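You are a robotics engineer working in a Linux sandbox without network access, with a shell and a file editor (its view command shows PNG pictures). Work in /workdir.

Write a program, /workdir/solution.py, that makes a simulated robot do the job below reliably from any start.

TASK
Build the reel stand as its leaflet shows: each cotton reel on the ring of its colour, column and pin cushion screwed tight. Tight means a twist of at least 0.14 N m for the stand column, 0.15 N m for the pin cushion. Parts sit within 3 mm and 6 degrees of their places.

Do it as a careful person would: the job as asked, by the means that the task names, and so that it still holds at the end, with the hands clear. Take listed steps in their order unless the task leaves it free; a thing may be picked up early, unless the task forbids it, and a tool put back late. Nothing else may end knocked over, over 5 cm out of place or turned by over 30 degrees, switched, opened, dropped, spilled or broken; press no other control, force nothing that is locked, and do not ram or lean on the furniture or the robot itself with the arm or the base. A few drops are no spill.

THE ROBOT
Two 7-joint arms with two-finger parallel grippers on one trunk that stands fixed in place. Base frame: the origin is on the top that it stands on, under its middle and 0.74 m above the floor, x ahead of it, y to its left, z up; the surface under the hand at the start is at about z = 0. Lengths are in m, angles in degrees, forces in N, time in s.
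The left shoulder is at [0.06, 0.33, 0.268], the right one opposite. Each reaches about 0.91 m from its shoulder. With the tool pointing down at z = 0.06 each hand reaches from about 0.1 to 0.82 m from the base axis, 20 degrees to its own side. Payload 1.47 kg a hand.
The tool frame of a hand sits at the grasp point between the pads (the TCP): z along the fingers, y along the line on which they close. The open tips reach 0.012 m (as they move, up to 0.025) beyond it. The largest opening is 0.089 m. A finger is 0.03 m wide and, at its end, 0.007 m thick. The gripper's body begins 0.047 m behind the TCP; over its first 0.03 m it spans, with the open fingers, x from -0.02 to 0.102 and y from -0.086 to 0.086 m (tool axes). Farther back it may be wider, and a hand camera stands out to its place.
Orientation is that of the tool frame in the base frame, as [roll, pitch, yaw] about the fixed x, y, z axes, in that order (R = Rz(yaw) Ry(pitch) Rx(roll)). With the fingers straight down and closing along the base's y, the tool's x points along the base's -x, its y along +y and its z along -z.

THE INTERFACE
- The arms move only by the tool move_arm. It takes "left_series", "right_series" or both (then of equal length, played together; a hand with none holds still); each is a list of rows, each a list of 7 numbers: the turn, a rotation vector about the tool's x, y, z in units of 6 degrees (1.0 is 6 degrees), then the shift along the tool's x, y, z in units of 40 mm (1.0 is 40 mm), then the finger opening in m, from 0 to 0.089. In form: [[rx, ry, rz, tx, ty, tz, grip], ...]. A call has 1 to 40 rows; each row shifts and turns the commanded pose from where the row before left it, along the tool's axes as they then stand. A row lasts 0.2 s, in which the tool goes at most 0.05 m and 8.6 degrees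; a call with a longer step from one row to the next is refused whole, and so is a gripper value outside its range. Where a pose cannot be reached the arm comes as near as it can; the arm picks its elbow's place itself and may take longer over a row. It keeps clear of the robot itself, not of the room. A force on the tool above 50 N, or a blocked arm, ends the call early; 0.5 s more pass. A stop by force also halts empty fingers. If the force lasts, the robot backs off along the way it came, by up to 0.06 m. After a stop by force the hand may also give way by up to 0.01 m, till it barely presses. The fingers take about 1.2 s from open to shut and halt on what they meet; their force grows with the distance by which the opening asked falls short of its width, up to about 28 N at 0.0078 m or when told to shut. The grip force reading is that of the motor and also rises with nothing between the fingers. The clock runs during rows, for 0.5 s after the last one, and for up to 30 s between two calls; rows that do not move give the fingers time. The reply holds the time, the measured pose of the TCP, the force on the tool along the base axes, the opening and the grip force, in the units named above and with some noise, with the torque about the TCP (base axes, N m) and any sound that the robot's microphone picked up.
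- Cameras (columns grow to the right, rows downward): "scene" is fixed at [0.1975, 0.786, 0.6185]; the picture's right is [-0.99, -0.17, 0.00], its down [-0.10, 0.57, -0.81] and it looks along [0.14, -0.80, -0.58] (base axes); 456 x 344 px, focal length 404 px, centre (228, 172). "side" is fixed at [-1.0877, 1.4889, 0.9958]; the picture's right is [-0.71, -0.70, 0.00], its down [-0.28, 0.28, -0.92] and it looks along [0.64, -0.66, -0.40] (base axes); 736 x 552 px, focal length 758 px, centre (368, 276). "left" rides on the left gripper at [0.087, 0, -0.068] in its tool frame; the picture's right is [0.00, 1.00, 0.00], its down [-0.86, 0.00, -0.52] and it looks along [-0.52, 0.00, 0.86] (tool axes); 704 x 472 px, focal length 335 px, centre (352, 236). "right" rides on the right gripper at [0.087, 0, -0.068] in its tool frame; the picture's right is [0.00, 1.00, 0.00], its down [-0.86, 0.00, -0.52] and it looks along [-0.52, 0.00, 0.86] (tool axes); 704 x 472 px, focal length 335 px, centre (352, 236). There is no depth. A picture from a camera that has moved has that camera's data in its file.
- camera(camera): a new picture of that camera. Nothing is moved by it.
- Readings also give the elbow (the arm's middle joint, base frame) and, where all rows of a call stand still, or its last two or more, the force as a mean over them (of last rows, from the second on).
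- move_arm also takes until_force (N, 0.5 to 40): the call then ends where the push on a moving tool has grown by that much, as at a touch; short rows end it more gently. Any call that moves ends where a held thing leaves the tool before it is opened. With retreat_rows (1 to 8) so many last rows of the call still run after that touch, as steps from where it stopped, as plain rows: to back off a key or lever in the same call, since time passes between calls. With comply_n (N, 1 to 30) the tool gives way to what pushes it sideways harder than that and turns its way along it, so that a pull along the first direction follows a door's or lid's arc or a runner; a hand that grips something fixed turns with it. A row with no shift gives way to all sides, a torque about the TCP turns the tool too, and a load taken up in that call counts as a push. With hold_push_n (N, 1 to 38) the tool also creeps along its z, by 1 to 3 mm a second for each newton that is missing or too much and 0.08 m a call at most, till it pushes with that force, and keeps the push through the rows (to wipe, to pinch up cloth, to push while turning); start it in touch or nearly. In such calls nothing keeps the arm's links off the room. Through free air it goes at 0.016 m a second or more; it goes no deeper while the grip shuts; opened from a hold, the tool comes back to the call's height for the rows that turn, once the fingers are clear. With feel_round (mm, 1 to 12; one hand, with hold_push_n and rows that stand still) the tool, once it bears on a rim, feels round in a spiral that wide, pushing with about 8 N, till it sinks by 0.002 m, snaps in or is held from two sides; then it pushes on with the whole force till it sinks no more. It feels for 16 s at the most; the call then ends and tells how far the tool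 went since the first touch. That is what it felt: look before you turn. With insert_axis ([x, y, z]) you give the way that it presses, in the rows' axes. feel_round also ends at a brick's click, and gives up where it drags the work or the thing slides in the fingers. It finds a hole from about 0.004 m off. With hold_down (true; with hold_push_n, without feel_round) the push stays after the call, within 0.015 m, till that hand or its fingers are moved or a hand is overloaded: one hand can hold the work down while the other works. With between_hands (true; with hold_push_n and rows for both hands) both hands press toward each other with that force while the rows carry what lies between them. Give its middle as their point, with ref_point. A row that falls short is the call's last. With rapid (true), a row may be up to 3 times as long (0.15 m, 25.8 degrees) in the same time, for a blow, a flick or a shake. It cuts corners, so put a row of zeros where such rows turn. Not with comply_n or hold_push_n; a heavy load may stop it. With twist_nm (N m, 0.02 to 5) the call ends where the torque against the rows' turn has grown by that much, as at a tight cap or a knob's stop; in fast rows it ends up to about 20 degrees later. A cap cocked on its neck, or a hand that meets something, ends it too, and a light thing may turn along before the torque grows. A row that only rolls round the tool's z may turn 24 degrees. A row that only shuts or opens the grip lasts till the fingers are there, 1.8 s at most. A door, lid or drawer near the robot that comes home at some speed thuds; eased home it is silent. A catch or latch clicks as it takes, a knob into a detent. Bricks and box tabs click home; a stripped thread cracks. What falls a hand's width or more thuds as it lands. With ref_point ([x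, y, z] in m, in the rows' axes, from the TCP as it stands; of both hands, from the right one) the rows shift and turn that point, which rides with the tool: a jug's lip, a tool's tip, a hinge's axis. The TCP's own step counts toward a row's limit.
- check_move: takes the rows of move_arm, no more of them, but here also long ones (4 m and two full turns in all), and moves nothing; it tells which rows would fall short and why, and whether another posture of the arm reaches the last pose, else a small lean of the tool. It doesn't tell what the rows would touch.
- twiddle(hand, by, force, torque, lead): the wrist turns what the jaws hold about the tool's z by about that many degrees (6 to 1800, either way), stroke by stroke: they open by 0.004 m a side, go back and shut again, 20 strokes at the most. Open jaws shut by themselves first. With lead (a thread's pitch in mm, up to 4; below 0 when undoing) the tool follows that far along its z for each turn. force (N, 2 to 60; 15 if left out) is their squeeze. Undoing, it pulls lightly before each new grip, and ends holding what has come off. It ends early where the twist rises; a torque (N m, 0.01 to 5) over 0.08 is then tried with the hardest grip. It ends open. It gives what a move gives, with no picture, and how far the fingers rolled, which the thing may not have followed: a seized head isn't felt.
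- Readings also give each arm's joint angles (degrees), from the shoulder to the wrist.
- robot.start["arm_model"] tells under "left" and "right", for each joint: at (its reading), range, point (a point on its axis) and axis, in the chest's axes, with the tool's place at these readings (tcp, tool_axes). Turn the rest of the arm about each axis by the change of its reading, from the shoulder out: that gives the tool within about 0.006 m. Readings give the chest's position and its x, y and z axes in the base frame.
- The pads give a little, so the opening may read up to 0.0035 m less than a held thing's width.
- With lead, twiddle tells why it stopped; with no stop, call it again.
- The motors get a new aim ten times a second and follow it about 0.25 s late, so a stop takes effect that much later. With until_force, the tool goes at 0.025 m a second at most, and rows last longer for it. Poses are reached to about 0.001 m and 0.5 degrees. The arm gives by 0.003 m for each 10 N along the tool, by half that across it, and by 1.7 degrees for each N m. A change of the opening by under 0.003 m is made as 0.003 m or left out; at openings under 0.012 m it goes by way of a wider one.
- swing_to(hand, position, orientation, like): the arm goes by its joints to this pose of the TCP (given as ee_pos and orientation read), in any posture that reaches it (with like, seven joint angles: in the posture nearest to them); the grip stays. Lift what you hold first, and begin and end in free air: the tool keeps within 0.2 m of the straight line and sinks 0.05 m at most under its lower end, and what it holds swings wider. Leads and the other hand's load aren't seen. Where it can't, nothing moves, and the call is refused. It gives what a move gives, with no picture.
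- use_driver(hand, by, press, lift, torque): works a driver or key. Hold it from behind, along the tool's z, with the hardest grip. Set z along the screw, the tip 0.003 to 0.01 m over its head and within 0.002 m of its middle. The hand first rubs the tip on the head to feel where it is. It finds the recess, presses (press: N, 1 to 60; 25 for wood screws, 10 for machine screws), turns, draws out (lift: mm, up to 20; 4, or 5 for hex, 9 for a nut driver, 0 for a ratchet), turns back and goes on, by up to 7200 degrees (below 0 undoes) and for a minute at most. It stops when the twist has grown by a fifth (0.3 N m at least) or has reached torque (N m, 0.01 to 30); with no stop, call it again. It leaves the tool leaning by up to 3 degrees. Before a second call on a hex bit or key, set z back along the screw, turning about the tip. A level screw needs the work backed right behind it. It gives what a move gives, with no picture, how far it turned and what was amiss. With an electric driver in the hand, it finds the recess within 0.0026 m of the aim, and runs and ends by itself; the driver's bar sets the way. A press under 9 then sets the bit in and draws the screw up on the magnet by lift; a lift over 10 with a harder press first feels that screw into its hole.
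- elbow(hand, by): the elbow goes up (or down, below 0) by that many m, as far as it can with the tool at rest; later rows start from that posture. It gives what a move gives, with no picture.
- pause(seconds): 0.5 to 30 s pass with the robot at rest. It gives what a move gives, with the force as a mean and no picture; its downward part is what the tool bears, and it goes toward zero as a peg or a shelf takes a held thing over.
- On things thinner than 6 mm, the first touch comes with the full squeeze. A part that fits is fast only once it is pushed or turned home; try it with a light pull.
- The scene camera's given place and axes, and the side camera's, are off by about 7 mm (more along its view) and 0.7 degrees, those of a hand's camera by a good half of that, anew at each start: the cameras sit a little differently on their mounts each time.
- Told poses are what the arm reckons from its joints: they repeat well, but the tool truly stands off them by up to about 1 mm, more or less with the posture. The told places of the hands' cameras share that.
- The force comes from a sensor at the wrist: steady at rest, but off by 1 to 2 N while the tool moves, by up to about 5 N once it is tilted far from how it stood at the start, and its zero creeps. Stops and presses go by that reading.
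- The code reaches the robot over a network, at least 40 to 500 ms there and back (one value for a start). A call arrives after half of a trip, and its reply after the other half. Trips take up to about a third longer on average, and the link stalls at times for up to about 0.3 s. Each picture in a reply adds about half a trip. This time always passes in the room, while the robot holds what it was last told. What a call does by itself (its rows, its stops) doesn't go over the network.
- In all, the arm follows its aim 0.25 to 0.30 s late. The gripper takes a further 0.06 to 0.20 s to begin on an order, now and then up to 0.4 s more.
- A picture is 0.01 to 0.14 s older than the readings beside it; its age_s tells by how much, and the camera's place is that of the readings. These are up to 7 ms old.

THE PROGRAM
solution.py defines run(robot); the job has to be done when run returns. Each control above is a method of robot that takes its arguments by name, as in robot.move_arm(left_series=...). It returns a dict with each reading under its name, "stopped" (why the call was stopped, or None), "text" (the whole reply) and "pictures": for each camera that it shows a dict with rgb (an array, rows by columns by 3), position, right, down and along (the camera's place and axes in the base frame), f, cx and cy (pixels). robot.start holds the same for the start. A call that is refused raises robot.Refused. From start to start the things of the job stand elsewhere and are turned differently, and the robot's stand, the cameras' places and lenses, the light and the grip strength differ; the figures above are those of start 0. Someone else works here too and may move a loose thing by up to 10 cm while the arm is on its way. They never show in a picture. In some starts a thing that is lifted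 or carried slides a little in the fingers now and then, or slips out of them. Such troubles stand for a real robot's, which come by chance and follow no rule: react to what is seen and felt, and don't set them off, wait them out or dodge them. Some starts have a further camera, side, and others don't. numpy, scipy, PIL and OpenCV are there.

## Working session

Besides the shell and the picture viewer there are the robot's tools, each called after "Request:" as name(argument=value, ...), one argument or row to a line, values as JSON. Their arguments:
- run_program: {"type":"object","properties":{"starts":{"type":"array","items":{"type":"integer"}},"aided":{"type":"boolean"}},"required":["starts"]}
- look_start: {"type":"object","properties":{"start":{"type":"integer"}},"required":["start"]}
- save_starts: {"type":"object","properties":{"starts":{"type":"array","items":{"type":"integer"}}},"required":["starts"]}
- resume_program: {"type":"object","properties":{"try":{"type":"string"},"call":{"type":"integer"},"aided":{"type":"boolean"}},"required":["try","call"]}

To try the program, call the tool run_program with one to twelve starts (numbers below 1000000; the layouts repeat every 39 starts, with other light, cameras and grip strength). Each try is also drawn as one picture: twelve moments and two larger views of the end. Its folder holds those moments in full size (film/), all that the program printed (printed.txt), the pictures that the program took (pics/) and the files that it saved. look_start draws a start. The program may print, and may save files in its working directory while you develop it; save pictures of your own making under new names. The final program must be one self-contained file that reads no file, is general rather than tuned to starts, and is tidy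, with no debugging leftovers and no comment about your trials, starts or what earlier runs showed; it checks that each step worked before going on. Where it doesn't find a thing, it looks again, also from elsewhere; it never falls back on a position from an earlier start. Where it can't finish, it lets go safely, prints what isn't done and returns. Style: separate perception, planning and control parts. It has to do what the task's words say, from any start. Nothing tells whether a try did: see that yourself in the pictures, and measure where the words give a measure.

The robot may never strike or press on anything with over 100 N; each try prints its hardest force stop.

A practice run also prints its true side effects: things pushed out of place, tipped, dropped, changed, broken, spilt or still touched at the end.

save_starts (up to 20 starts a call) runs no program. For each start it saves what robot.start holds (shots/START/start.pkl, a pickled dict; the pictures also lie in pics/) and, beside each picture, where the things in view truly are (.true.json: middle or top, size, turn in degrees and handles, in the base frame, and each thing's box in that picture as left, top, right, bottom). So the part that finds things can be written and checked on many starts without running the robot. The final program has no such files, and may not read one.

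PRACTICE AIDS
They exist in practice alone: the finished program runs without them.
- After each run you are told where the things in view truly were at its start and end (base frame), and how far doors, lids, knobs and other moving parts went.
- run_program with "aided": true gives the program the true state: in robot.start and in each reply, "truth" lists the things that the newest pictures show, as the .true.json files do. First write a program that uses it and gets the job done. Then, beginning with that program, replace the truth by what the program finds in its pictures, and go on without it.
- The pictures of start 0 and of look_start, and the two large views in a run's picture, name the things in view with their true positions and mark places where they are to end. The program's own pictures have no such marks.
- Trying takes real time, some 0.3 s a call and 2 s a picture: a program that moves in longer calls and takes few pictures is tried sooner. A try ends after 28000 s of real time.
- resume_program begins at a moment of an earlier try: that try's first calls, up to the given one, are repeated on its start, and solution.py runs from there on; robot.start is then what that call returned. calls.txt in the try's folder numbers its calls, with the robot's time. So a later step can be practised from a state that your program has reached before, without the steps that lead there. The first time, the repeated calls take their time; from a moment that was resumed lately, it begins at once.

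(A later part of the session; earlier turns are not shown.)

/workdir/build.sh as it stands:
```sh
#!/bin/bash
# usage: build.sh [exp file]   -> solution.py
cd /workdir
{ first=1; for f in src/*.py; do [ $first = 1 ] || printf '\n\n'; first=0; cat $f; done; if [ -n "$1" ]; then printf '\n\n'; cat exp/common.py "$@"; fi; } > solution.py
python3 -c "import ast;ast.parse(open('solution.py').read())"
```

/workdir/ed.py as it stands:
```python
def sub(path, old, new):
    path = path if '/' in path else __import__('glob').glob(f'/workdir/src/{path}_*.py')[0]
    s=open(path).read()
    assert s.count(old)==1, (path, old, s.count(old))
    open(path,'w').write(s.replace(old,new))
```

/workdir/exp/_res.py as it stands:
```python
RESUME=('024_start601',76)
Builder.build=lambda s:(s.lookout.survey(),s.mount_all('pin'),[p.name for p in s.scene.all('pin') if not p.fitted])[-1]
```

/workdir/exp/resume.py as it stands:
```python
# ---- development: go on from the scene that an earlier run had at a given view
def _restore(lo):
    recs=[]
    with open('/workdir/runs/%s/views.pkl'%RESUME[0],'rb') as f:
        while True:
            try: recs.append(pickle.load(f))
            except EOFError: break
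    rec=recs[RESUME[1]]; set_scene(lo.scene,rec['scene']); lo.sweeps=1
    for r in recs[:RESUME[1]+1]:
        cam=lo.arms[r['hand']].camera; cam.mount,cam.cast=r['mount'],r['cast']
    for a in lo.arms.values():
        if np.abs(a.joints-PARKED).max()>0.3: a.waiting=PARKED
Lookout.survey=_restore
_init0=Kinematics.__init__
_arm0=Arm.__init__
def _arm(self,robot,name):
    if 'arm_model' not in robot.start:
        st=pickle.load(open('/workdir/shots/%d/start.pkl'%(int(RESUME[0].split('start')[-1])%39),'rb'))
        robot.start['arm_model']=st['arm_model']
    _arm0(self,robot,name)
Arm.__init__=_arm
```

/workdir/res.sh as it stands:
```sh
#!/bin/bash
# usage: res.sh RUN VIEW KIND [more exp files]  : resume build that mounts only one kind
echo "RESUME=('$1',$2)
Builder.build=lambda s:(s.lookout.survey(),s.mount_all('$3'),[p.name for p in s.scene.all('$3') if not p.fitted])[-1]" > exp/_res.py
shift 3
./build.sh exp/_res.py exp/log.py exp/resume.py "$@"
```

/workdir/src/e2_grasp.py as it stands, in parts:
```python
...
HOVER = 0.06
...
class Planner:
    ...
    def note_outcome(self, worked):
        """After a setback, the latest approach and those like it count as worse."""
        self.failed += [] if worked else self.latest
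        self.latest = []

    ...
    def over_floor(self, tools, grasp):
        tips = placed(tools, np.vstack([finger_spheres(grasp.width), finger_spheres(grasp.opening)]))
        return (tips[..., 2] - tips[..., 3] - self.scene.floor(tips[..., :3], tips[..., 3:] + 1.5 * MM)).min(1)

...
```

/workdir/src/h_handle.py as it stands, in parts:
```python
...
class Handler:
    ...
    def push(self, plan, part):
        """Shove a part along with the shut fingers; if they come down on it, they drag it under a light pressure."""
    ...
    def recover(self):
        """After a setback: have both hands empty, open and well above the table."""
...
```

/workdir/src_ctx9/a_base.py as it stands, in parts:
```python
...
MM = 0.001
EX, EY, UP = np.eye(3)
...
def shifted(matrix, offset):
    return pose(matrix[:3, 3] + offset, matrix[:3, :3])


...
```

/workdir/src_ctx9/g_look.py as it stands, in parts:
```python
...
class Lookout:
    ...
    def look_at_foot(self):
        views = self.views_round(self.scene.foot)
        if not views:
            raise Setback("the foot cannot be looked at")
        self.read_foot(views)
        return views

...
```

```bash
cd /workdir && cat src/c3_parts.py
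```

```text
# =============================================================================
# Perception: finding the small parts, on the table, on the stand and in the hand
# =============================================================================

REST_TILTS = {"column": (90, 0), "pin": (90, 0), "reel": (0, 90, 60), "thimble": (0, 90, 130, 180),
              "dish": (0, 180), "cushion": (0, 70, 165)}
# The materials by which a part is first spotted, each with the height and the size of its patch.
TELLTALES = {"column": [("dark", 0.020, 0.014)], "pin": [("wood", height, 0.005) for height in (0.009, 0.039, 0.08)],
             "reel": [("thread", 0.025, 0.010), ("wood", 0.048, 0.011), ("wood", 0.020, 0.011)],
             "thimble": [("grey", 0.016, 0.006)], "dish": [("wood", 0.015, 0.024)], "cushion": [("red", 0.034, 0.016)]}


class Looks:
    """For each angle between a part's axis and the eye: points that show it, points just beside it, and its edges."""

    STEP, INSIDE, BESIDE, EDGES = 5, 64, 24, 64

    def __init__(self, kind):
        part = Part(kind, pose(), COLOURS[0])
        self.shape = part.shape
        towards = [np.array([np.sin(a), 0, np.cos(a)]) for a in np.radians(np.arange(0, 181, self.STEP))]
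        self.points, self.segments = map(np.array, zip(*map(self._surface, towards)))
        self.weights = np.repeat([1 / self.INSIDE, -0.6 / self.BESIDE], [self.INSIDE, self.BESIDE])
        outlines = [turned_edges(part, self.shape.middle + 0.2 * toward, MM) for toward in towards]
        counts = np.array([len(edges.points) for edges in outlines])
        outlines = [edges[np.linspace(0, count - 1, self.EDGES).astype(int)] for edges, count in zip(outlines, counts)]
        self.edge_points = np.array([edges.points - self.shape.middle for edges in outlines])
        self.edge_tangents = np.array([edges.tangents for edges in outlines])
        self.edge_lengths = counts / counts.mean()

    def _surface(self, toward):
        shape = self.shape
        spread = (np.arange(1000)[:, None] * [0.7548777, 0.5698403]) % 1 * 2 - 1
        half = np.array([shape.radius, shape.radius * abs(toward[2]) + shape.height / 2 * toward[0]]) + 6 * MM
        probe = (spread * half) @ [EY, np.cross(toward, EY)] + shape.bound * toward
        nearest, least = probe.copy(), np.full(len(probe), np.inf)
        for _ in range(24):
            distance = shape.distance(probe + shape.middle)
            nearer = (distance < least) & (least > 0.3 * MM)
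            nearest[nearer], least[nearer] = probe[nearer], distance[nearer]
            probe = probe - np.maximum(distance, 0.3 * MM)[:, None] * toward
        chosen = nearest[np.concatenate([np.resize(np.flatnonzero(least <= 0.3 * MM), self.INSIDE),
                                         np.resize(np.flatnonzero((least > 2 * MM) & (least < 6 * MM)), self.BESIDE)])]
        section = np.column_stack([np.hypot(chosen[:, 0], chosen[:, 1]), chosen[:, 2] + shape.middle[2]])
        return chosen, np.argmin([rod_distance(section, corner, corner + run, 0)
                                  for corner, run in zip(shape.outline, shape.runs)], 0)

    def facing(self, eye, middles, axes):
        """For parts with these middles and axes: which of the looks the eye sees, and in what axes."""
        toward = unit(eye - middles)
        cosine = (toward * axes).sum(1)
        side = unit(toward - cosine[:, None] * axes + 1e-9)
        angles = np.round(np.degrees(np.arccos(np.clip(cosine, -1, 1))) / self.STEP).astype(int)
        return angles, np.stack([side, np.cross(axes, side), axes], 1)


LOOKS = {kind: Looks(kind) for kind in FITTINGS}


def match_terms(evidence, part, middles, axes):
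    """For each place of the part: how well the materials agree, how well the edges, and in how many views."""
    looks = LOOKS[part.kind]
    materials = np.array([MATERIALS.index(name) for name in part.materials])[looks.segments]
    colour, coloured, edge, edged = np.zeros((4, len(middles)))
    for view in evidence.showing(middles.mean(0), part.shape.bound + np.ptp(middles, axis=0).max() / 2):
        angles, frames = looks.facing(view.eye, middles, axes)
        shown, chances = evidence.read(view, middles[:, None] + looks.points[angles] @ frames, materials[angles])
        colour += chances @ looks.weights
        coloured += shown @ np.maximum(looks.weights, 0)
        shown, clearness = evidence.read_edges(view, middles[:, None] + looks.edge_points[angles] @ frames,
                                               looks.edge_tangents[angles] @ frames)
        edge += shown.mean(1) * 0.25 + (clearness - 0.25 * shown).mean(1) * looks.edge_lengths[angles]
        edged += shown.mean(1)
    return colour / (coloured + 0.2), edge / (edged + 0.2), coloured


def match_part(evidence, part, middles, axes):
    colour, edge, _ = match_terms(evidence, part, middles, axes)
    return (colour + edge) / 2


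def running_on(evidence, part, middles, axes):
    """How far the views show a pin to go on beyond its ends, as the board's frame and other strips of wood do."""
    if part.kind != "pin":
        return np.zeros(len(middles))
    beyond = (part.shape.height + 2 * MM) * axes
    return np.maximum(0, np.max([match_part(evidence, part, middles + side * beyond, axes) for side in (-1, 1)], 0))


def judge(views, part, others):
    """How well the views bear out the part where it is thought to be, from 0 to 1."""
    return float(match_part(LayeredEvidence(views, others), part, part.middle[None], part.axis[None])[0])


def thread_colour(views, reel, others):
    """The colour of a reel's thread, and its share of all the votes."""
    looks, evidence, votes = LOOKS["reel"], LayeredEvidence(views, others), np.full(len(COLOURS), 1e-6)
    for view in views:
        (angle,), (frame,) = looks.facing(view.eye, reel.middle[None], reel.axis[None])
        thread = (np.array(reel.shape.materials)[looks.segments[angle]] == "thread") & (looks.weights > 0)
        points = reel.middle + looks.points[angle, thread] @ frame
        votes += [evidence.read(view, points, MATERIALS.index(colour))[1].sum() for colour in COLOURS]
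    return COLOURS[votes.argmax()], votes.max() / (votes.sum() + 2)


def recolour(views, scene, reel):
    """If the reel is clearly of another colour than was thought, swap the two names. True if so."""
    colour, share = thread_colour(views, reel, scene.things(but=[reel]))
    twin = next(other for other in scene.all("reel") if other.colour == colour)
    if twin is reel or twin.fitted or share < 0.6:
        return False
    reel.colour, twin.colour = twin.colour, reel.colour
    return True


def resting(shape, scene, figures):
    """Middles and axes of a shape that lies on the floor; figures are x, y, azimuth and tilt."""
    azimuth, tilt = np.radians(figures[:, 2:].T)
    axes = np.column_stack([np.sin(tilt) * np.cos(azimuth), np.sin(tilt) * np.sin(azimuth), np.cos(tilt)])
    across = np.column_stack([-np.sin(azimuth), np.cos(azimuth), 0 * tilt])
    rims = (shape.rings(8) - shape.middle) @ np.stack([np.cross(across, axes), across, axes], 1)
    rims[..., :2] += figures[:, None, :2]
    return np.column_stack([figures[:, :2], (scene.floor(rims) - rims[..., 2]).max(1)]), axes


def centred(shape, middle, axis):
    return pose(middle - shape.middle[2] * axis, axes_along(axis))


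def rest_pose(shape, scene, spot, azimuth, tilt):
    (middle,), (axis,) = resting(shape, scene, np.array([[*spot[:2], azimuth, tilt]], float))
    return centred(shape, middle, axis)


def rest_near(evidence, scene, part, spot, tilt, reach):
    """The best way for the part to rest near the spot at about that tilt, and its match."""
    def score(figures):
        middles, axes = resting(part.shape, scene, figures)
        return match_part(evidence, part, middles, axes) - 0.6 * running_on(evidence, part, middles, axes)

    starts = [(*spot[:2], azimuth, tilt) for azimuth in range(0, 360, 45 if tilt % 180 else 120)]
    best, match = climb(score, starts, [reach, reach, 22, 6 if tilt % 180 or part.kind == "dish" else 0], rounds=7)
    return rest_pose(part.shape, scene, best[:2], *best[2:]), match


def hovering(scene, part):
    """How far the part's lowest point is above the floor."""
    rims = carry(part.pose, part.shape.rings(24))
    return float((rims[:, 2] - scene.floor(rims)).min())


def polished(views, part, guess, others, spread=(3, 3, 3, 8, 8, 0)):
    """A copy of the part with its outline fitted from a guess, and how well the views bear it out."""
    trial = replace(part, pose=guess)
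    trial.pose = fit_outline(views, trial, turned_edges, spread, (5, 3, 2, 2), others).pose
    return trial, judge(views, trial, others)


def clashes(part, others):
    """Whether the part would take up the room of another thing."""
    core = np.array([part.at(share * part.shape.height) for share in (0.25, 0.5, 0.75)])
    return any(other.distance(core).min() < 0 or (isinstance(other, Part) and other.kind == part.kind
               and np.linalg.norm(other.middle - part.middle) < 1.4 * part.shape.radius) for other in others)


def find_part(views, scene, part, area=TABLE_AREA, hints=()):
    """The pose in which a loose part best explains the views, and how well, from 0 to 1."""
    others, size = scene.things(but=[part]), TELLTALES[part.kind][0][2]
    evidence = Evidence(views, [thing for thing in others if thing is not scene.foot or part.kind == "column"]
                        + (scene.frame() if part.kind == "pin" else []))

    def spots():
        yield from hints
        for material, height, width in TELLTALES[part.kind]:
            yield from evidence.peaks(part.colour if material == "thread" else material, height, width, area, 5, scene)

    guesses, tried = [], []
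    for spot in spots():
        if all(np.linalg.norm((spot - earlier)[:2]) > size for earlier in tried):
            guesses += [rest_near(evidence, scene, part, spot, tilt, 0.6 * size + 2 * MM) for tilt in REST_TILTS[part.kind]]
            tried.append(spot)
        if max(score for _, score in guesses) > 0.55:
            break
    guesses = [guess for guess, _ in sorted(guesses, key=lambda each: -each[1])[:4]]
    guesses += [part.pose] * (len(hints) > 0)
    if part.kind == "column" and guesses:
        guesses.append(pose(carry(guesses[0], COLUMN_BODY * UP), axes_along(-guesses[0][:3, 2])))
    results = [(part.pose, 0.0)]
    for guess in guesses:
        trial, score = polished(views, part, guess, others)
        in_the_open = match_terms(evidence, trial, trial.middle[None], trial.axis[None])[2] > 0.3
        if in_the_open and not clashes(trial, others):
            score -= 0.6 * running_on(LayeredEvidence(views, others), trial, trial.middle[None], trial.axis[None])[0]
            results.append((trial.pose, score * (1 if hints else scene.likelihood(trial.middle))
                            - 0.02 * max(0, abs(hovering(scene, trial)) / MM - 2.5)))
    return max(results, key=lambda result: result[1])


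def find_on_mates(views, scene, part):
    """The same for a part that sits on or over its seat, or for a pin in the block."""
    fitting, others = FITTINGS[part.kind], scene.things(but=[part])
    guesses = [scene.seat(part, raised) for raised in np.arange(0, fitting.entry + MM, 5 * MM)]
    if part.kind == "pin":
        leans = [pose()] + [pose(-MM * side, axes_along(UP + 0.11 * side)) for side in spokes(1, 1)]
        guesses += [place @ lean for place in scene.pin_places() for lean in leans
                    if all(pin.distance(carry(place, 0.01 * UP)) > 0 for pin in others if pin in scene.all("pin"))]
    trials = sorted((replace(part, pose=guess) for guess in guesses), key=lambda trial: -judge(views, trial, others))[:2]
    trial, score = max((polished(views, part, trial.pose, others,
                                 (1, 1, 0.3, 2, 2, 0) if scene.stored(trial) else (0.4, 0.4, 3, 1, 1, 0))
                        for trial in trials), key=lambda result: result[1])
    return trial.pose, score


def find_lodged(views, scene, part, holder):
    """The same for a part that has fallen onto the holder or leans against it."""
    shape, random = part.shape, np.random.default_rng(0)
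    others = [thing for thing in scene.things(but=[part]) if thing.distance(holder.hull()).min() < 0.08]
    evidence = LayeredEvidence(views, others)

    def has_room(middles):
        room = np.min([thing.distance(middles) for thing in others], 0)
        return (room > 0.7 * min(shape.radius, shape.height / 2)) & (room < shape.bound)

    def score(figures):
        return match_part(evidence, part, figures[:, :3], unit(figures[:, 3:])) * has_room(figures[:, :3])

    low, high = holder.hull().min(0) - shape.bound, holder.hull().max(0) + shape.bound
    middles = random.uniform([*low[:2], 0.01], [*high[:2], 0.18], (150000, 3))
    middles = middles[has_room(middles)]
    material = MATERIALS.index(part.colour if part.kind == "reel" else TELLTALES[part.kind][0][0])
    shown, chances = np.sum([evidence.read(view, middles, material) for view in views], 0)
    weights = (chances / (shown + 1)) ** 6 + 1e-9
    starts = np.column_stack([random.choice(middles, 160, p=weights / weights.sum()), unit(random.normal(size=(160, 3)))])
    figures, _ = climb(score, starts, [6 * MM] * 3 + [0.7] * 3, rounds=9)
    axis = unit(figures[3:]) * (-1 if part.kind in ("pin", "reel") and figures[5] < 0 else 1)
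    trial, match = polished(views, part, centred(shape, figures[:3], axis), others)
    return trial.pose, match * (not clashes(trial, others))


def find_in_hand(view, part, hold):
    """How a held part lies in the tool frame now, and how well the view bears that out.

    One view tells little along its line of sight, so a slide or swivel is believed only if it explains it clearly better."""
    pinch = pose([0, 0, fingertip_reach(view.opening) - 10 * MM])
    place, pads = inverse(pinch) @ hold, Box(view.tool @ pinch, np.zeros(3))
    down = -UP @ view.tool[:3, :3]
    firm, loose = [0.6, 0.4, 0.2, 0.5, 0.7, 0.5], [1.2 + 3 * abs(down[0]), 0.4, 1.2 + 3 * abs(down[2]), 0.7, 3, 0.7]
    results = []
    for spread, slide, swivel in [(firm, 0, 0)] + [(loose, *start) for start in grid([0, 5, 11], [0, -7, 7, -18, 18])]:
        fit = fit_outline([view], pads, lambda _, eye: placed_edges(part, place, eye), spread, (5, 3, 2, 2),
                          start=[slide * down[0], 0, slide * down[2], 0, swivel, 0])
        trial = replace(part, pose=fit.pose @ place)
        match = judge([view], trial, ())
        merit = 0.6 * match + 0.4 * fit.support + (0.05 if spread is firm else -0.03 * fit.strain)
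        results.append((inverse(view.tool) @ trial.pose, match, merit))
    return max(results, key=lambda result: result[2])[:2]


def find_on_rim(view, part, hold, height):
    """The same for a held part whose underside bears on something of a known height, which settles the line of sight."""
    place = view.tool @ hold
    low, pivot, results = place[:3, 3], carry(place, max(part.shape.height, 0.05) * UP), []
    for way in (low - view.eye, place[:3, 2]):
        guess = low + way * (height - low[2]) / way[2]
        trial = replace(part, pose=pose(guess, axes_along(pivot - guess, view.tool[:3, 0])))
        fit = fit_outline([view], trial, turned_edges, [1.5, 1, 0.05, 0.7, 1.5, 0], (6, 4, 3, 2, 2))
        match = judge([view], replace(part, pose=fit.pose), ())
        results.append((inverse(view.tool) @ fit.pose, match, 0.6 * match + 0.4 * fit.support))
    return max(results, key=lambda result: result[2])[:2]


def straightened(scene, part):
    """The part's pose, without the small tilt that cannot be there if it stands on a level floor."""
    level = np.ptp(scene.floor(carry(part.pose, 0.5 * part.shape.radius * spokes(1, 1)))) < MM
    stands = level and part.tilt < (3 if part.kind == "dish" else 8) and hovering(scene, part) < 3 * MM
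    return centred(part.shape, part.middle, UP) if stands and not scene.stored(part) else part.pose


def judge_foot(views, scene):
    return fit_outline(views, scene.foot, foot_edges, [1, 1, 1, 0.5, 0.5, 1], (3, 2), scene.stand()[1:]).support
```

```bash
cd /workdir && export OMP_NUM_THREADS=1 OPENBLAS_NUM_THREADS=1 && cat > a_edit.py <<'E'
from ed import sub
sub('e2','''        """The ways to set a part down at a place. The thimble is so low that the fingers may touch the board first."""
        tools = grasp.tools(place, range(0, 360, 20) if place[2, 2] > 0.9 else (0, 180))
        lift = np.clip(MM - self.over_floor(tools, grasp).max(), 0, 8 * MM if part.kind == "thimble" else 0)
''','''        """The ways to set a part down at a place.

        The fingers may touch the board first if it is the low thimble, or if they hold it deeper than was planned."""
        tools = grasp.tools(place, range(0, 360, 20) if place[2, 2] > 0.9 else (0, 180))
        held = any(arm.load is part for arm in self.space.arms.values())
        lift = np.clip(MM - self.over_floor(tools, grasp).max(), 0, MM * (8 * (part.kind == "thimble") + 4 * held))
''')
sub('e2','''                options.append((cost + 3 * (1 + tool[2, 2]) + 0.5 * abs(tool[:3, 0] @ way) + (max(0, 0.006 - gap) / 0.004) ** 2,
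                                tool, shifted(tool, HOVER * UP)))
''','''                askew, cramped = 3 * (1 + tool[2, 2]) + 0.5 * abs(tool[:3, 0] @ way), (max(0, 0.008 - gap) / 0.004) ** 2
                options.append((cost + askew + cramped, tool, shifted(tool, HOVER * UP)))
''')
sub('i','''        if plan:
            self.handler.push(plan, part)
        return bool(plan)
''','''        if plan:
            self.handler.push(plan, part)
            self.lookout.look_at_foot()
        return bool(plan)
''')
sub('i','''        except Setback as setback:
            print(f"Setback with {name}: {setback}.")
            self.planner.note_outcome(False)
            with suppress(Setback):
                self.handler.recover()
''','''        except self.MISHAPS as setback:
            print(f"Setback with {name}: {setback}.")
            self.planner.note_outcome(False)
            self.clear_up()
''')
sub('i','''    def lay_foot_flat(self):
''','''    def clear_up(self):
        """Empty the hands; what cannot be carried to a free place is lowered where it is."""
        for carefully in (True, False):
            with suppress(*self.MISHAPS):
                self.handler.recover(carefully)
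                return

    def lay_foot_flat(self):
''')
sub('i','''    HARD = 12  # the cost of a plan above which room is made first
''','''    HARD = 12  # the cost of a plan above which room is made first
    MISHAPS = (Setback, ValueError, IndexError, ArithmeticError, cv2.error)  # a fit to a poor view can break down
''')
E
python3 a_edit.py && sed -n '/def recover/,/def rise/p' src/h_handle.py; python3 -c "import numpy as np; print(np.__version__, np.linalg.LinAlgError.__mro__)"; cat stress.py dry.py dry3.py | head -150
```

```text
    def recover(self):
        """After a setback: have both hands empty, open and well above the table."""
        for arm in self.lookout.arms.values():
            part = arm.load
            if part:
                arm.pause()
                part.pose = arm.pose @ arm.grasp.hold
            if arm.holding:
                self.rise(arm)
                for tilt in (next_tilt(part), 90, part.tilt):
                    with suppress(Setback):
                        if arm.holding:
                            self.set_down(arm, tilt)
            if arm.holding:
                arm.move(shifted(arm.aim, -arm.pose[2, 3] * UP), step=0.003, until_force=4)
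                arm.set_grip(arm.grasp.opening)
            if arm.load:
                part.pose = rest_pose(part.shape, self.scene, carry(arm.pose @ arm.grasp.hold, part.shape.middle), 0, 90)
                arm.load = None
            if not arm.grip:
                arm.set_grip(arm.opening + 0.01)
            self.rise(arm)
            arm.set_grip(WIDE_OPEN)

    @staticmethod
    def rise(arm):
2.3.5 (<class 'numpy.linalg.LinAlgError'>, <class 'ValueError'>, <class 'Exception'>, <class 'BaseException'>, <class 'object'>)
"""displace one part at random and see whether it can be planned for"""
from dry import *
import dry; Planner.plan=dry._plan
def prepare(k,rng,kind,colour):
    ts=layout(k,rng); b=Builder(FakeRobot(pickle.load(open(f'shots/{k}/start.pkl','rb'))))
    set_scene(b.scene,scene_state(ts)); sc=b.scene; sc.parts.append(Part('peg',pose(),fitted=True)); sc.move_foot(sc.foot.pose)
    for a in b.lookout.arms.values(): a.joints=a.waiting=PARKED; a.pose=a.aim=a.kinematics.tools(PARKED)[0]
    sh=b.planner.foot_shift()
    if sh is not None: sc.foot.pose=shifted(sc.foot.pose,sh)
    order=list(FITTINGS)
    for p in sc.parts:
        if p.kind in order and order.index(p.kind)<order.index(kind): p.fitted=True
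    sc.move_foot(sc.levelled(sc.foot.pose))
    return b,next(p for p in sc.all(kind) if p.colour==colour)
def restore(c):
    b=Builder(FakeRobot(pickle.load(open(f"shots/{c['k']}/start.pkl",'rb')))); set_scene(b.scene,c['scene'])
    for a in b.lookout.arms.values(): a.joints=a.waiting=PARKED; a.pose=a.aim=a.kinematics.tools(PARKED)[0]
    return b,b.scene.parts[c['index']]
def near(b,p):
    sc=b.scene; H=p.hull()
    d=[(float(o.distance(H).min()),getattr(o,'kind',type(o).__name__)) for o in sc.things([p])]+[(float(b.lookout.space.stand_gap(spheres(H,0)[None])[0]),'robot')]
    return ' '.join('%s %.0f'%(n,x*1000) for x,n in sorted(d)[:3])
if __name__=='__main__':
  for seed in range(int(sys.argv[1]),int(sys.argv[2])):
    rng=np.random.default_rng(seed); k=int(rng.integers(39)); kind=rng.choice(['column','column','reel','reel','reel','thimble','dish','cushion','pin'])
    b,p=prepare(k,rng,kind,rng.choice(COLOURS) if kind in('reel','pin') else ''); sc=b.scene; m=p.middle
    tilt=p.tilt if rng.random()<0.7 else {'reel':90,'thimble':90,'cushion':70}.get(kind,p.tilt)
    if kind=='pin': tilt=90; m=(m+sc.foot.middle)/2
    if kind=='dish': tilt=0
    for _ in range(200):
        p.pose=rest_pose(p.shape,sc,m+0.1*np.sqrt(rng.random())*heading(rng.random()*360),rng.random()*360,tilt); H=np.vstack([p.hull(),np.linspace(p.at(0),p.at(p.shape.height),9)])
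        if min(o.distance(H).min() for o in sc.things([p]))>(0.0 if kind=='pin' else 0.008) and b.lookout.space.stand_gap(spheres(H,0)[None])[0]>0.02 and (kind=='pin' or p.middle[2]<0.045) and np.ptp(sc.floor(H))<0.012: break
    t=time.time(); pl=b.planner.plan(p)
    print(seed,'L%d'%k,kind,(p.middle*1000).round(),'t%.0f az%.0f'%(p.tilt,bearing(p.axis)),near(b,p),'->',pl and '%s %s cost %.1f'%(pl.tilt,pl.arm.name,pl.cost),'%.0fs'%(time.time()-t),flush=True)
    if not pl or pl.cost>10: pickle.dump(dict(k=k,scene=scene_state(sc),index=sc.parts.index(p)),open(f'cases/{seed}.pkl','wb'))
from lib import *
import sys,time
START=pickle.load(open('shots/0/start.pkl','rb'))
class FakeRobot:
    class Refused(Exception): pass
    def __init__(s,st): s.start=st
N=dict(sw=0)
def f_move(self,T=None,**o):
    for t in ([] if T is None else [T]):
        n=int(separation(self.aim,t)[0]/0.03)+1; a=self.aim
        for k in range(1,n+1):
            q,ok=self.kinematics.solve(between(a,t,k/n),self.joints[None],margin=0.02); self.joints=q[0]
        if not ok[0]: print('   MOVE SHORT',t[:3,3])
        self.aim=self.pose=t
    self.opening=self.grip if self.grip>0 else 0.03; self.stopped=None
    return True
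def f_swing(self,t,q): self.joints=q; self.aim=self.pose=t; N['sw']+=1
Arm.move=f_move; Arm.swing=f_swing; Arm.pause=lambda s,x=0:None; Arm.holding=property(lambda s:bool(s.load)); Arm.twiddle=lambda s,*a:(0,True)
Lookout.look=lambda s,a:None; Lookout.confirm=lambda *a:None; Lookout.is_home=lambda *a:True; Lookout.read_foot=lambda *a,**k:False
def rl(s,arm): arm.load.pose=arm.pose@arm.grasp.hold
Lookout.read_load=rl; import lib; lib.recolour=lambda *a:False; Lookout.calibrate=lambda s,*a:s.scene.move_foot(s.scene.levelled(s.scene.foot.pose))
def insp(s,part):
    v=[]
    for arm in s.arms_near(part.middle): v+=s.close_views(arm,part.middle,2-len(v),[part])
    if len(v)<2: print('   only',len(v),'views of',part.name,part.middle)
    s.close_ups={part:v}; return True
Lookout.inspect=insp
def ph(s,arm): arm.move(arm.grasp.aligned(arm.aim,s.scene.seat(arm.load,FITTINGS[arm.load.kind].thread)))
Handler.press_home=ph
_sd=Handler.set_down
def sd(s,arm,tilt):
    p=arm.load; _sd(s,arm,tilt); p.pose=rest_pose(p.shape,s.scene,p.middle,bearing(p.axis),tilt)
Handler.set_down=sd
_plan=Planner.plan
def plan(s,part):
    t=time.time(); p=_plan(s,part); t=time.time()-t
    if not p: print('   NO PLAN',part.name,part.middle,round(part.tilt),round(t,1))
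    elif p.cost>7.5 or t>15 or (p.tilt is not None and part.tilt>25 and abs(p.tilt-part.tilt)<25): print('   plan',part.name,part.middle,round(part.tilt),'->',p.tilt,p.arm.name,'cost %.1f (g %.1f pick %.1f) lean %.0f t %.1f'%(p.cost,p.grasp.cost,p.reach.cost,p.grasp.lean,t))
    return p
Planner.plan=plan
import json
def layout(k,rng):
    tr={}
    for f in glob.glob(f'shots/{k}/pics/*.true.json')+glob.glob(f'shots/{k}/*.true.json'):
        j=json.load(open(f)); j=j if isinstance(j,list) else j.get('things',j)
        for t in j: tr[(t['name'],tuple(t['centre']))]=t
    ts=true_scene(list(tr.values()))
    for p,c in zip(sorted(ts.all('pin'),key=lambda p:p.pose[1,3]),COLOURS): p.colour=c
    for p,c in zip(ts.all('reel'),COLOURS): p.colour=c
    if ts.foot.tilt>2: ts.foot.pose=pose(ts.foot.middle*[1,1,0]+[0.002,0,0.008],axes_along(turn(EY,-6)@UP,ts.foot.pose[:3,0]))
    for p in ts.parts:
        if p.tilt>3:
            m,best=p.middle,None
            for az in rng.permutation(72)*5:
                q=replace(p,pose=rest_pose(p.shape,ts,m,az,p.tilt)); pts=np.vstack([q.hull(),np.linspace(q.at(0),q.at(q.shape.height),8)])
                c=max(0,abs(q.middle[2]-m[2])-0.0015)+max(0,-min(o.distance(pts).min() for o in ts.things([p])))
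                if best is None or c<best[0]-1e-4: best=(c,q.pose)
            p.pose=best[1]
    return ts
if __name__=='__main__':
  for k in map(int,sys.argv[1:]):
    t0=time.time(); N['sw']=0; ts=layout(k,np.random.default_rng(k)); b=Builder(FakeRobot(pickle.load(open(f'shots/{k}/start.pkl','rb')))); b.ROUNDS=1
    set_scene(b.scene,scene_state(ts)); b.scene.parts.append(Part('peg',pose(),fitted=True)); b.scene.move_foot(b.scene.foot.pose)
    lo=b.lookout; print('layout',k,'shift',b.planner.foot_shift())
    lo.park(lo.arms['left']); lo.park(lo.arms['right']); lo.survey=lambda:None
    m=b.build(); b.clear_hands(); print('   missing',m[:2],'swings',N['sw'],'t',round(time.time()-t0),flush=True)
"""dry run from the scenes that recorded surveys gave"""
from dry import *
import os
def recorded(k):
    ds=[d for d in sorted(glob.glob('runs/0*_start*')) if os.path.exists(d+'/views.pkl') and int(d.split('start')[-1])%39==k]
    for d in ds[::-1]:
        r=Run(os.path.abspath(d))
        for rec in r.recs:
            sc=set_scene(Scene(),rec['scene'])
            if len(sc.parts)>=15 and not any(p.lost for p in sc.parts):
                # refine with the first scene in which the column has been inspected
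                return d,r,rec['n']
def prep(k):
    d,r,n=recorded(k)
    m=n
    while m+1<len(r.recs) and r.recs[m+1]['load'] is None and m<n+8: m+=1
    b=Builder(FakeRobot(pickle.load(open(f'shots/{k}/start.pkl','rb')))); b.ROUNDS=1
    set_scene(b.scene,r.recs[min(m,n+2)]['scene'])
    return d,b
if __name__=='__main__':
  for k in map(int,sys.argv[1:]):
    t0=time.time(); N['sw']=0; d,b=prep(k)
    lo=b.lookout; print('layout',k,d,'shift',b.planner.foot_shift())
    lo.park(lo.arms['left']); lo.park(lo.arms['right']); lo.survey=lambda:None
    m=b.build(); b.clear_hands(); print('   missing',m[:2],'swings',N['sw'],'t',round(time.time()-t0),flush=True)
```

```bash
cd /workdir && export OMP_NUM_THREADS=1 OPENBLAS_NUM_THREADS=1 && cat > a_edit.py <<'E'
from ed import sub
sub('i','''    def clear_up(self):
        """Empty the hands; what cannot be carried to a free place is lowered where it is."""
        for carefully in (True, False):
            with suppress(*self.MISHAPS):
                self.handler.recover(carefully)
                return

''','')
sub('i','''    MISHAPS = (Setback, ValueError, IndexError, ArithmeticError, cv2.error)  # a fit to a poor view can break down
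''','')
sub('i','''        except self.MISHAPS as setback:''','''        except MISHAPS as setback:''')
sub('i','''            self.clear_up()
''','''            with suppress(*MISHAPS):
                self.handler.recover()
''')
sub('h','''                    with suppress(Setback):
                        if arm.holding:
''','''                    with suppress(*MISHAPS):
                        if arm.holding:
''')
sub('f','''class Arm:
''','''# What is worth another try; a fit to a poor view can break down in its numbers.
MISHAPS = (Setback, ValueError, IndexError, ArithmeticError, cv2.error)


class Arm:
''')
E
python3 a_edit.py; grep -n "PLAN\|RECOVER" runs/023_start505/log.txt | sed -n 1,14p | cut -c1-200;  ./res.sh 023_start505 107 pin
```

```text
21:  154 c73 p22 PLAN column (277.3,306.2,22.4) t89 az-138 -> (0, 'right', 'cost 5.3 lean 29 open 0.043') dt 3
22:  154 c73 p22 DROPPLAN {('pin', 0): 'lift', ('pin', 3): 'stand', ('reel', 3): 'stand', ('cushion', 0): 'stand'}
28:  212 c98 p26 PLAN column (411.5,17.1,63.5) t0 az0 -> (None, 'right', 'cost 0.0 lean 0 open 0.043') dt 0
44:  388 c126 p31 PLAN pin for the red ring (393.3,127.5,49.0) t0 az-77 -> (None, 'left', 'cost 0.4 lean 0 open 0.022') dt 0
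49:  407 c136 p32 RECOVER Setback('dropped on purpose') ['mount', '_take', '_let_go']
53:  422 c146 p34 PLAN pin for the yellow ring (391.7,167.3,49.0) t0 az-48 -> (None, 'left', 'cost 0.1 lean 0 open 0.022') dt 0
71:  492 c184 p43 PLAN pin for the green ring (389.7,207.4,49.0) t0 az-175 -> (None, 'left', 'cost 0.2 lean 0 open 0.022') dt 0
85:  549 c212 p49 PLAN pin for the blue ring (388.4,247.5,48.9) t0 az-141 -> (None, 'left', 'cost 0.1 lean 0 open 0.022') dt 0
93:  576 c226 p51 RECOVER Setback('dropped on purpose') ['mount', 'fit', 'insert', '_over', '_let_go']
96:  589 c235 p53 PLAN pin for the purple ring (387.4,287.3,48.9) t0 az-97 -> (None, 'left', 'cost 0.1 lean 0 open 0.022') dt 0
113:  654 c270 p62 PLAN pin for the red ring (451.5,256.8,8.5) t90 az92 -> None dt 12
114:  654 c270 p62 RECOVER Setback('there is no way to take it') ['mount', 'make_room']
119:  693 c284 p66 PLAN pin for the blue ring (215.2,1.2,39.4) t90 az-162 -> None dt 19
120:  693 c284 p66 RECOVER Setback('there is no way to take it') ['mount', 'make_room']
```

Request:
resume_program(
  try="023_start505",
  call=449,
  aided=true,
)

```text
start 505: the program ran to its end; ended at 1432 s after 115 calls; force stops 0; side effects: none; picture: runs/026_start505/film.png
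truly, at the start (base frame, m): round stand foot middle [0.251, -0.013, 0.03], turned 48.0 degrees; reel pin middle [0.387, 0.287, 0.049], turned -88.0 degrees; cotton reel middle [0.493, -0.374, 0.022], turned 25.0 degrees; reel pin middle [0.389, 0.247, 0.049], turned -88.0 degrees; cotton reel middle [0.421, -0.213, 0.031], turned -57.0 degrees; reel pin middle [0.39, 0.207, 0.049], turned -88.0 degrees; cotton reel middle [0.317, -0.152, 0.031], turned -171.0 degrees; reel pin middle [0.392, 0.167, 0.049], turned -88.0 degrees; cotton reel middle [0.216, -0.374, 0.022], turned -93.0 degrees; reel pin middle [0.393, 0.127, 0.049], turned -88.0 degrees; cotton reel middle [0.321, -0.365, 0.022], turned 23.0 degrees; steel thimble middle [0.132, -0.163, 0.009], turned 104.0 degrees; button dish middle [0.238, 0.149, 0.019], turned 90.0 degrees; stand column middle [0.277, 0.306, 0.023], turned -47.0 degrees; pin cushion middle [0.042, -0.211, 0.023], turned 97.0 degrees; reel stand board middle [0.323, -0.001, 0.005], turned -88.0 degrees
truly, at the end (base frame, m): round stand foot middle [0.251, -0.014, 0.03], turned 49.0 degrees; reel pin middle [0.302, 0.003, 0.053], turned -88.0 degrees; cotton reel middle [0.493, -0.374, 0.022], turned 25.0 degrees; reel pin middle [0.262, 0.039, 0.053], turned -61.0 degrees; cotton reel middle [0.421, -0.213, 0.031], turned -57.0 degrees; reel pin middle [0.211, 0.022, 0.053], turned -148.0 degrees; cotton reel middle [0.317, -0.152, 0.031], turned -171.0 degrees; reel pin middle [0.2, -0.031, 0.053], turned -87.0 degrees; cotton reel middle [0.216, -0.374, 0.022], turned -93.0 degrees; reel pin middle [0.24, -0.067, 0.053], turned 41.0 degrees; cotton reel middle [0.321, -0.365, 0.022], turned 23.0 degrees; steel thimble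 middle [0.132, -0.163, 0.009], turned 104.0 degrees; button dish middle [0.238, 0.149, 0.019], turned 90.0 degrees; stand column middle [0.251, -0.014, 0.09], turned -6.0 degrees; pin cushion middle [0.042, -0.211, 0.023], turned 97.0 degrees
The reel stand is built.
robot time 1432 calls 115 pics 22 cpu 79
```

```bash
cd /workdir && cut -c1-200 runs/026_start505/log.txt | grep -v "inhand\|onmate\|foot \[" | head -60
```

```text
 1124 c7 p2 find pin for the blue ring [0, 1] (223.7,3.9,39.3) m 0.79 err(0.7,-0.1,0.3) tilt 90/90
 1124 c7 p2 PLAN pin for the blue ring (223.7,3.9,39.3) t90 az-162 -> None dt 17
 1124 c7 p2 PUSHPLAN pin for the blue ring ('right', 'cost 1.9', '(-56.3,-32.5,0.0)', '(191.6,-2.5,66.4)', array([ 0.17, -0.3 , -0.94])) dt 3
 1158 c12 p2 shut right (191.6,-2.5,126.5) op 0.0000
 1206 c35 p7 find pin for the blue ring [5, 6] (223.2,3.1,39.4) m 0.79 err(0.2,0.1,0.4) tilt 91/90
 1224 c43 p9 find pin for the blue ring [7, 8] (223.4,3.3,38.5) m 0.80 err(0.4,0.3,-0.5) tilt 90/90
 1224 c43 p9 PLAN pin for the blue ring (223.4,3.3,38.5) t90 az-162 -> None dt 24
 1224 c43 p9 PUSHPLAN pin for the blue ring ('right', 'cost 2.8', '(-60.6,-35.0,0.0)', '(191.3,-3.1,65.6)', array([ 0.17, -0.3 , -0.94])) dt 3
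 1261 c46 p9 shut right (191.2,-3.6,125.3) op 0.0000
 1308 c68 p14 find pin for the blue ring [12, 13] (194.4,-7.3,38.7) m 0.83 err(-0.6,-0.3,-0.3) tilt 90/90
 1308 c68 p14 PLAN pin for the blue ring (194.4,-7.3,38.7) t90 az-145 -> (90, 'right', 'cost 9.7 lean 90 open 0.022') dt 12
 1328 c72 p15 confirmed pin for the blue ring err(-0.6,-0.3,-0.3) tilt 90/90 m 0.76
 1337 c75 p15 shut right (165.7,-27.3,61.4) op 0.0075
 1361 c82 p16   reply right ['until_force'] (412.5,-341.3,35.0) op 0.0075 F [-0.1 -0.3  0.7] stopped in row 11 (right hand): TOUCH
 1373 c91 p18 find pin for the blue ring [16, 17] (411.3,-306.4,13.0) m 0.76 err(-0.7,-0.4,0.0) tilt 90/90
 1373 c91 p18 PLAN pin for the blue ring (411.3,-306.4,13.0) t90 az-88 -> (None, 'right', 'cost 4.1 lean 60 open 0.022') dt 2
 1380 c94 p19 confirmed pin for the blue ring err(-0.7,-0.4,0.1) tilt 90/90 m 0.68
 1390 c97 p19 shut right (412.4,-335.9,30.8) op 0.0075
 1417 c108 p21   reply right ['until_force'] (279.1,43.8,82.6) op 0.0075 F [-0.1  0.   0.6] stopped in row 22 (right hand): TOUCH
 1417 c108 p21 press_home True z over seat (-0.1,-0.5,0.6)
 1426 c113 p22 is_home pin for the blue ring True
 1432 c115 p22 END cpu 79
```

```bash
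cd /workdir && export OMP_NUM_THREADS=1 OPENBLAS_NUM_THREADS=1 && cat > a_edit.py <<'E'
from ed import sub
sub('e2','''(share, UP, -MM, 2.0)''','''(share, UP, -2.5 * MM, 2.0)''')
sub('e2','''tools[apart.min(1) < -2 * MM]''','''tools[apart.min(1) < -3 * MM]''')
E
python3 a_edit.py; ./res.sh 023_start508 117 pin
```

```text
(no output)
```

Request:
resume_program(
  try="023_start508",
  call=473,
  aided=true,
)

```text
start 508: the program ran to its end; ended at 1066 s after 63 calls; force stops 0; side effects: none; picture: runs/027_start508/film.png
truly, at the start (base frame, m): round stand foot middle [0.34, -0.12, 0.03], turned -90.0 degrees; reel pin middle [0.415, 0.165, 0.049], turned -90.0 degrees; cotton reel middle [0.234, -0.467, 0.014], turned 175.0 degrees; reel pin middle [0.415, 0.125, 0.049], turned -90.0 degrees; cotton reel middle [0.18, -0.025, 0.022], turned 162.0 degrees; reel pin middle [0.415, 0.085, 0.049], turned -90.0 degrees; cotton reel middle [0.326, -0.233, 0.031], turned 68.0 degrees; reel pin middle [0.415, 0.045, 0.049], turned -90.0 degrees; cotton reel middle [0.272, -0.303, 0.031], turned -38.0 degrees; reel pin middle [0.415, 0.005, 0.049], turned -90.0 degrees; cotton reel middle [0.307, -0.489, 0.014], turned -173.0 degrees; steel thimble middle [0.368, -0.377, 0.02], turned 110.0 degrees; button dish middle [0.189, -0.181, 0.017], turned -179.0 degrees; stand column middle [0.283, 0.203, 0.023], turned 42.0 degrees; pin cushion middle [0.46, -0.162, 0.038], turned 81.0 degrees; pin block middle [0.415, 0.085, 0.021], turned -90.0 degrees
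truly, at the end (base frame, m): round stand foot middle [0.34, -0.12, 0.03], turned -90.0 degrees; reel pin middle [0.313, -0.166, 0.053], turned -73.0 degrees; cotton reel middle [0.234, -0.467, 0.014], turned 175.0 degrees; reel pin middle [0.367, -0.167, 0.053], turned -150.0 degrees; cotton reel middle [0.18, -0.025, 0.022], turned 162.0 degrees; reel pin middle [0.394, -0.12, 0.053], turned -15.0 degrees; cotton reel middle [0.326, -0.233, 0.031], turned 68.0 degrees; reel pin middle [0.367, -0.073, 0.053], turned 1.0 degrees; cotton reel middle [0.272, -0.303, 0.031], turned -38.0 degrees; reel pin middle [0.313, -0.073, 0.053], turned -90.0 degrees; cotton reel middle [0.307, -0.489, 0.014], turned -173.0 degrees; steel thimble middle [0.368, -0.377, 0.02], turned 110.0 degrees; button dish middle [0.188, -0.181, 0.017], turned -179.0 degrees; stand column middle [0.34, -0.12, 0.09], turned 166.0 degrees; pin cushion middle [0.415, -0.288, 0.038], turned 69.0 degrees
The reel stand is built.
robot time 1066 calls 63 pics 13 cpu 26
```

```bash
cd /workdir && cut -c1-200 runs/027_start508/log.txt | grep -v "inhand\|onmate\|foot \[" | head -60; ./res.sh 024_start597 124 cushion
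```

```text
  946 c7 p2 find pin for the red ring [0, 1] (408.0,-74.6,12.8) m 0.80 err(-0.0,-0.6,-0.2) tilt 90/90
  946 c7 p2 PLAN pin for the red ring (408.0,-74.6,12.8) t90 az118 -> (90, 'left', 'cost 11.0 lean 90 open 0.081') dt 12
  968 c13 p3 confirmed pin for the red ring err(0.2,-0.6,-0.6) tilt 90/90 m 0.76
  976 c16 p3 shut left (412.7,-71.7,29.0) op 0.0719
  991 c22 p4   reply left ['until_force'] (371.1,188.6,29.2) op 0.0719 F [ 0.7 -0.1  0.9] stopped in row 11 (left hand): TOUCH
 1001 c31 p6 find pin for the red ring [4, 5] (366.8,188.7,12.3) m 0.80 err(-0.2,-0.3,-0.7) tilt 90/90
 1001 c31 p6 PLAN pin for the red ring (366.8,188.7,12.3) t90 az90 -> (None, 'left', 'cost 4.2 lean 45 open 0.022') dt 2
 1010 c34 p7 confirmed pin for the red ring err(-0.1,-0.4,-0.5) tilt 90/90 m 0.76
 1018 c37 p7 shut left (366.9,223.0,28.6) op 0.0076
 1037 c46 p9   reply left ['until_force'] (297.9,-77.2,87.1) op 0.0076 F [-0.4 -0.2  0.8] stopped in row 22 (left hand): TOUCH
 1037 c46 p9 press_home True z over seat (0.2,0.0,-0.2)
 1044 c51 p10 is_home pin for the red ring False
 1060 c61 p13 is_home pin for the red ring True
 1066 c63 p13 END cpu 26
```

Request:
resume_program(
  try="024_start597",
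  call=565,
  aided=true,
)

```text
start 597: the program ran to its end; ended at 1726 s after 72 calls; force stops 0; side effects: none; picture: runs/028_start597/film.png
truly, at the start (base frame, m): round stand foot middle [0.296, -0.047, 0.03], turned -87.0 degrees; reel pin middle [0.356, 0.241, 0.049], turned -87.0 degrees; cotton reel middle [0.473, -0.151, 0.014], turned -84.0 degrees; reel pin middle [0.358, 0.201, 0.049], turned -87.0 degrees; cotton reel middle [0.19, -0.209, 0.031], turned -126.0 degrees; reel pin middle [0.36, 0.161, 0.049], turned -87.0 degrees; cotton reel middle [0.385, -0.151, 0.031], turned 156.0 degrees; reel pin middle [0.362, 0.122, 0.049], turned -87.0 degrees; cotton reel middle [0.333, -0.238, 0.031], turned -45.0 degrees; reel pin middle [0.364, 0.082, 0.049], turned -87.0 degrees; cotton reel middle [0.181, -0.153, 0.031], turned 81.0 degrees; steel thimble middle [0.277, -0.209, 0.02], turned 85.0 degrees; button dish middle [0.186, 0.277, 0.017], turned 143.0 degrees; stand column middle [0.525, 0.219, 0.016], turned 176.0 degrees; pin cushion middle [0.195, -0.456, 0.028], turned -103.0 degrees; pin block middle [0.36, 0.161, 0.021], turned -87.0 degrees
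truly, at the end (base frame, m): round stand foot middle [0.296, -0.047, 0.03], turned -87.0 degrees; reel pin middle [0.271, -0.095, 0.053], turned 95.0 degrees; cotton reel middle [0.267, -0.002, 0.057], turned -60.0 degrees; reel pin middle [0.326, -0.092, 0.053], turned -83.0 degrees; cotton reel middle [0.32, 0.001, 0.057], turned -115.0 degrees; reel pin middle [0.349, -0.045, 0.053], turned -75.0 degrees; cotton reel middle [0.349, -0.044, 0.057], turned -99.0 degrees; reel pin middle [0.32, 0.001, 0.053], turned -86.0 degrees; cotton reel middle [0.326, -0.091, 0.057], turned -147.0 degrees; reel pin middle [0.267, -0.002, 0.053], turned -11.0 degrees; cotton reel middle [0.272, -0.095, 0.057], turned 12.0 degrees; steel thimble middle [0.242, -0.051, 0.046], turned 55.0 degrees; button dish middle [0.296, -0.048, 0.137], turned 136.0 degrees; stand column middle [0.296, -0.047, 0.09], turned 166.0 degrees; pin cushion middle [0.296, -0.047, 0.161], turned -76.0 degrees
The reel stand is built.
robot time 1726 calls 72 pics 13 cpu 9
```

```bash
cd /workdir && cut -c1-200 runs/028_start597/log.txt | grep -v "inhand\|onmate\|foot \[" | head -60; ./res.sh 023_start520 118 reel
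```

```text
 1389 c6 p2 find cushion [0, 1] (194.4,-455.9,31.6) m 0.71 err(-0.6,0.1,3.6) tilt 164/165
 1389 c6 p2 PLAN cushion (194.4,-455.9,31.6) t164 az-58 -> (70, 'right', 'cost 2.6 lean 125 open 0.064') dt 1
 1396 c9 p3 confirmed cushion err(-0.6,0.2,3.6) tilt 164/165 m 0.39
 1407 c12 p3 shut right (198.6,-462.5,28.8) op 0.0496
 1423 c18 p4   reply right ['until_force'] (322.6,-256.3,39.2) op 0.0496 F [ 0.9 -1.1  0.8] stopped in row 11 (right hand): TOUCH
 1438 c27 p6 find cushion [4, 5] (319.5,-257.1,31.6) m 0.66 err(0.5,-1.1,-0.4) tilt 69/68
 1438 c27 p6 PLAN cushion (319.5,-257.1,31.6) t69 az95 -> (0, 'right', 'cost 1.3 lean 42 open 0.064') dt 0
 1447 c30 p7 confirmed cushion err(0.5,-1.2,-0.7) tilt 68/68 m 0.67
 1457 c33 p7 shut right (318.1,-244.4,43.5) op 0.0496
 1472 c39 p8   reply right ['until_force'] (325.4,-263.3,53.1) op 0.0496 F [ 0.7 -0.8  0.1] stopped in row 11 (right hand): TOUCH
 1487 c49 p10 find cushion [8, 9] (323.1,-257.4,36.3) m 0.70 err(0.1,-0.4,-1.7) tilt 1/0
 1487 c49 p10 PLAN cushion (323.1,-257.4,36.3) t0 az0 -> (None, 'right', 'cost 0.9 lean 0 open 0.064') dt 0
 1491 c52 p11 confirmed cushion err(0.2,-0.5,-1.5) tilt 0/0 m 0.63
 1501 c55 p11 shut right (323.4,-257.2,57.2) op 0.0504
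 1516 c61 p12   reply right ['until_force'] (296.6,-47.3,186.1) op 0.0504 F [ 0.4 -0.9 -0.1] stopped in row 14 (right hand): TOUCH
 1516 c61 p12 press_home True z over seat (0.1,-0.3,5.0)
 1556 c62 p12   reply right ['hand', 'by', 'force', 'torque', 'lead'] (296.2,-47.5,184.9) op 0.0736 F [ 0.9 -0.7 -0.1] fingers rolled: 540.0 | strokes: 4
 1598 c63 p12   reply right ['hand', 'by', 'force', 'torque', 'lead'] (296.2,-47.3,184.5) op 0.0736 F [ 0.9 -0.8  0. ] fingers rolled: 540.0 | strokes: 4
 1639 c64 p12   reply right ['hand', 'by', 'force', 'torque', 'lead'] (296.3,-47.5,183.5) op 0.0736 F [ 0.9 -1.1 -0.5] fingers rolled: 540.0 | strokes: 4
 1680 c65 p12   reply right ['hand', 'by', 'force', 'torque', 'lead'] (296.1,-48.1,182.2) op 0.0736 F [ 1.  -0.7 -0.4] fingers rolled: 540.0 | strokes: 4
 1703 c66 p12   reply right ['hand', 'by', 'force', 'torque', 'lead'] (296.2,-47.6,182.4) op 0.0732 F [ 0.8 -1.  -0.3] fingers rolled: 11.0 | strokes: 2 | stopped: the twist at the wrist rose to the t
 1716 c67 p12   reply right ['hand', 'by', 'force', 'torque', 'lead'] (296.3,-47.3,182.5) op 0.0732 F [ 0.9 -0.9 -0.2] fingers rolled: 1.0 | strokes: 2 | stopped: the twist at the wrist rose to the to
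 1722 c71 p13 is_home cushion True
 1726 c72 p13 END cpu 9
```

Request:
resume_program(
  try="023_start520",
  call=558,
  aided=true,
)

```text
start 520: the program ran to its end; ended at 1240 s after 55 calls; force stops 0; side effects: none; picture: runs/029_start520/film.png
truly, at the start (base frame, m): round stand foot middle [0.337, 0.005, 0.03], turned -90.0 degrees; reel pin middle [0.41, 0.29, 0.049], turned -90.0 degrees; cotton reel middle [0.253, -0.355, 0.022], turned 62.0 degrees; reel pin middle [0.41, 0.25, 0.049], turned -90.0 degrees; cotton reel middle [0.345, -0.106, 0.031], turned -177.0 degrees; reel pin middle [0.411, 0.21, 0.049], turned -90.0 degrees; cotton reel middle [0.455, -0.31, 0.031], turned 151.0 degrees; reel pin middle [0.411, 0.17, 0.049], turned -90.0 degrees; cotton reel middle [0.404, -0.181, 0.031], turned -121.0 degrees; reel pin middle [0.411, 0.13, 0.049], turned -90.0 degrees; cotton reel middle [0.228, -0.069, 0.031], turned -101.0 degrees; steel thimble middle [0.432, -0.226, 0.02], turned 114.0 degrees; button dish middle [0.303, 0.293, 0.019], turned 41.0 degrees; stand column middle [0.144, 0.164, 0.016], turned -7.0 degrees; pin cushion middle [0.203, -0.171, 0.038], turned 28.0 degrees; pin block middle [0.411, 0.21, 0.021], turned -90.0 degrees
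truly, at the end (base frame, m): round stand foot middle [0.337, 0.005, 0.03], turned -90.0 degrees; reel pin middle [0.31, -0.042, 0.053], turned 150.0 degrees; cotton reel middle [0.309, 0.052, 0.057], turned 136.0 degrees; reel pin middle [0.364, -0.042, 0.053], turned -176.0 degrees; cotton reel middle [0.364, 0.053, 0.057], turned -23.0 degrees; reel pin middle [0.391, 0.005, 0.053], turned -75.0 degrees; cotton reel middle [0.39, 0.006, 0.057], turned 35.0 degrees; reel pin middle [0.364, 0.052, 0.053], turned 2.0 degrees; cotton reel middle [0.365, -0.041, 0.057], turned -152.0 degrees; reel pin middle [0.31, 0.052, 0.053], turned 115.0 degrees; cotton reel middle [0.311, -0.041, 0.057], turned 64.0 degrees; steel thimble middle [0.432, -0.226, 0.02], turned 114.0 degrees; button dish middle [0.303, 0.293, 0.019], turned 41.0 degrees; stand column middle [0.337, 0.005, 0.09], turned -163.0 degrees; pin cushion middle [0.203, -0.171, 0.038], turned 28.0 degrees
The reel stand is built.
robot time 1240 calls 55 pics 10 cpu 12
```

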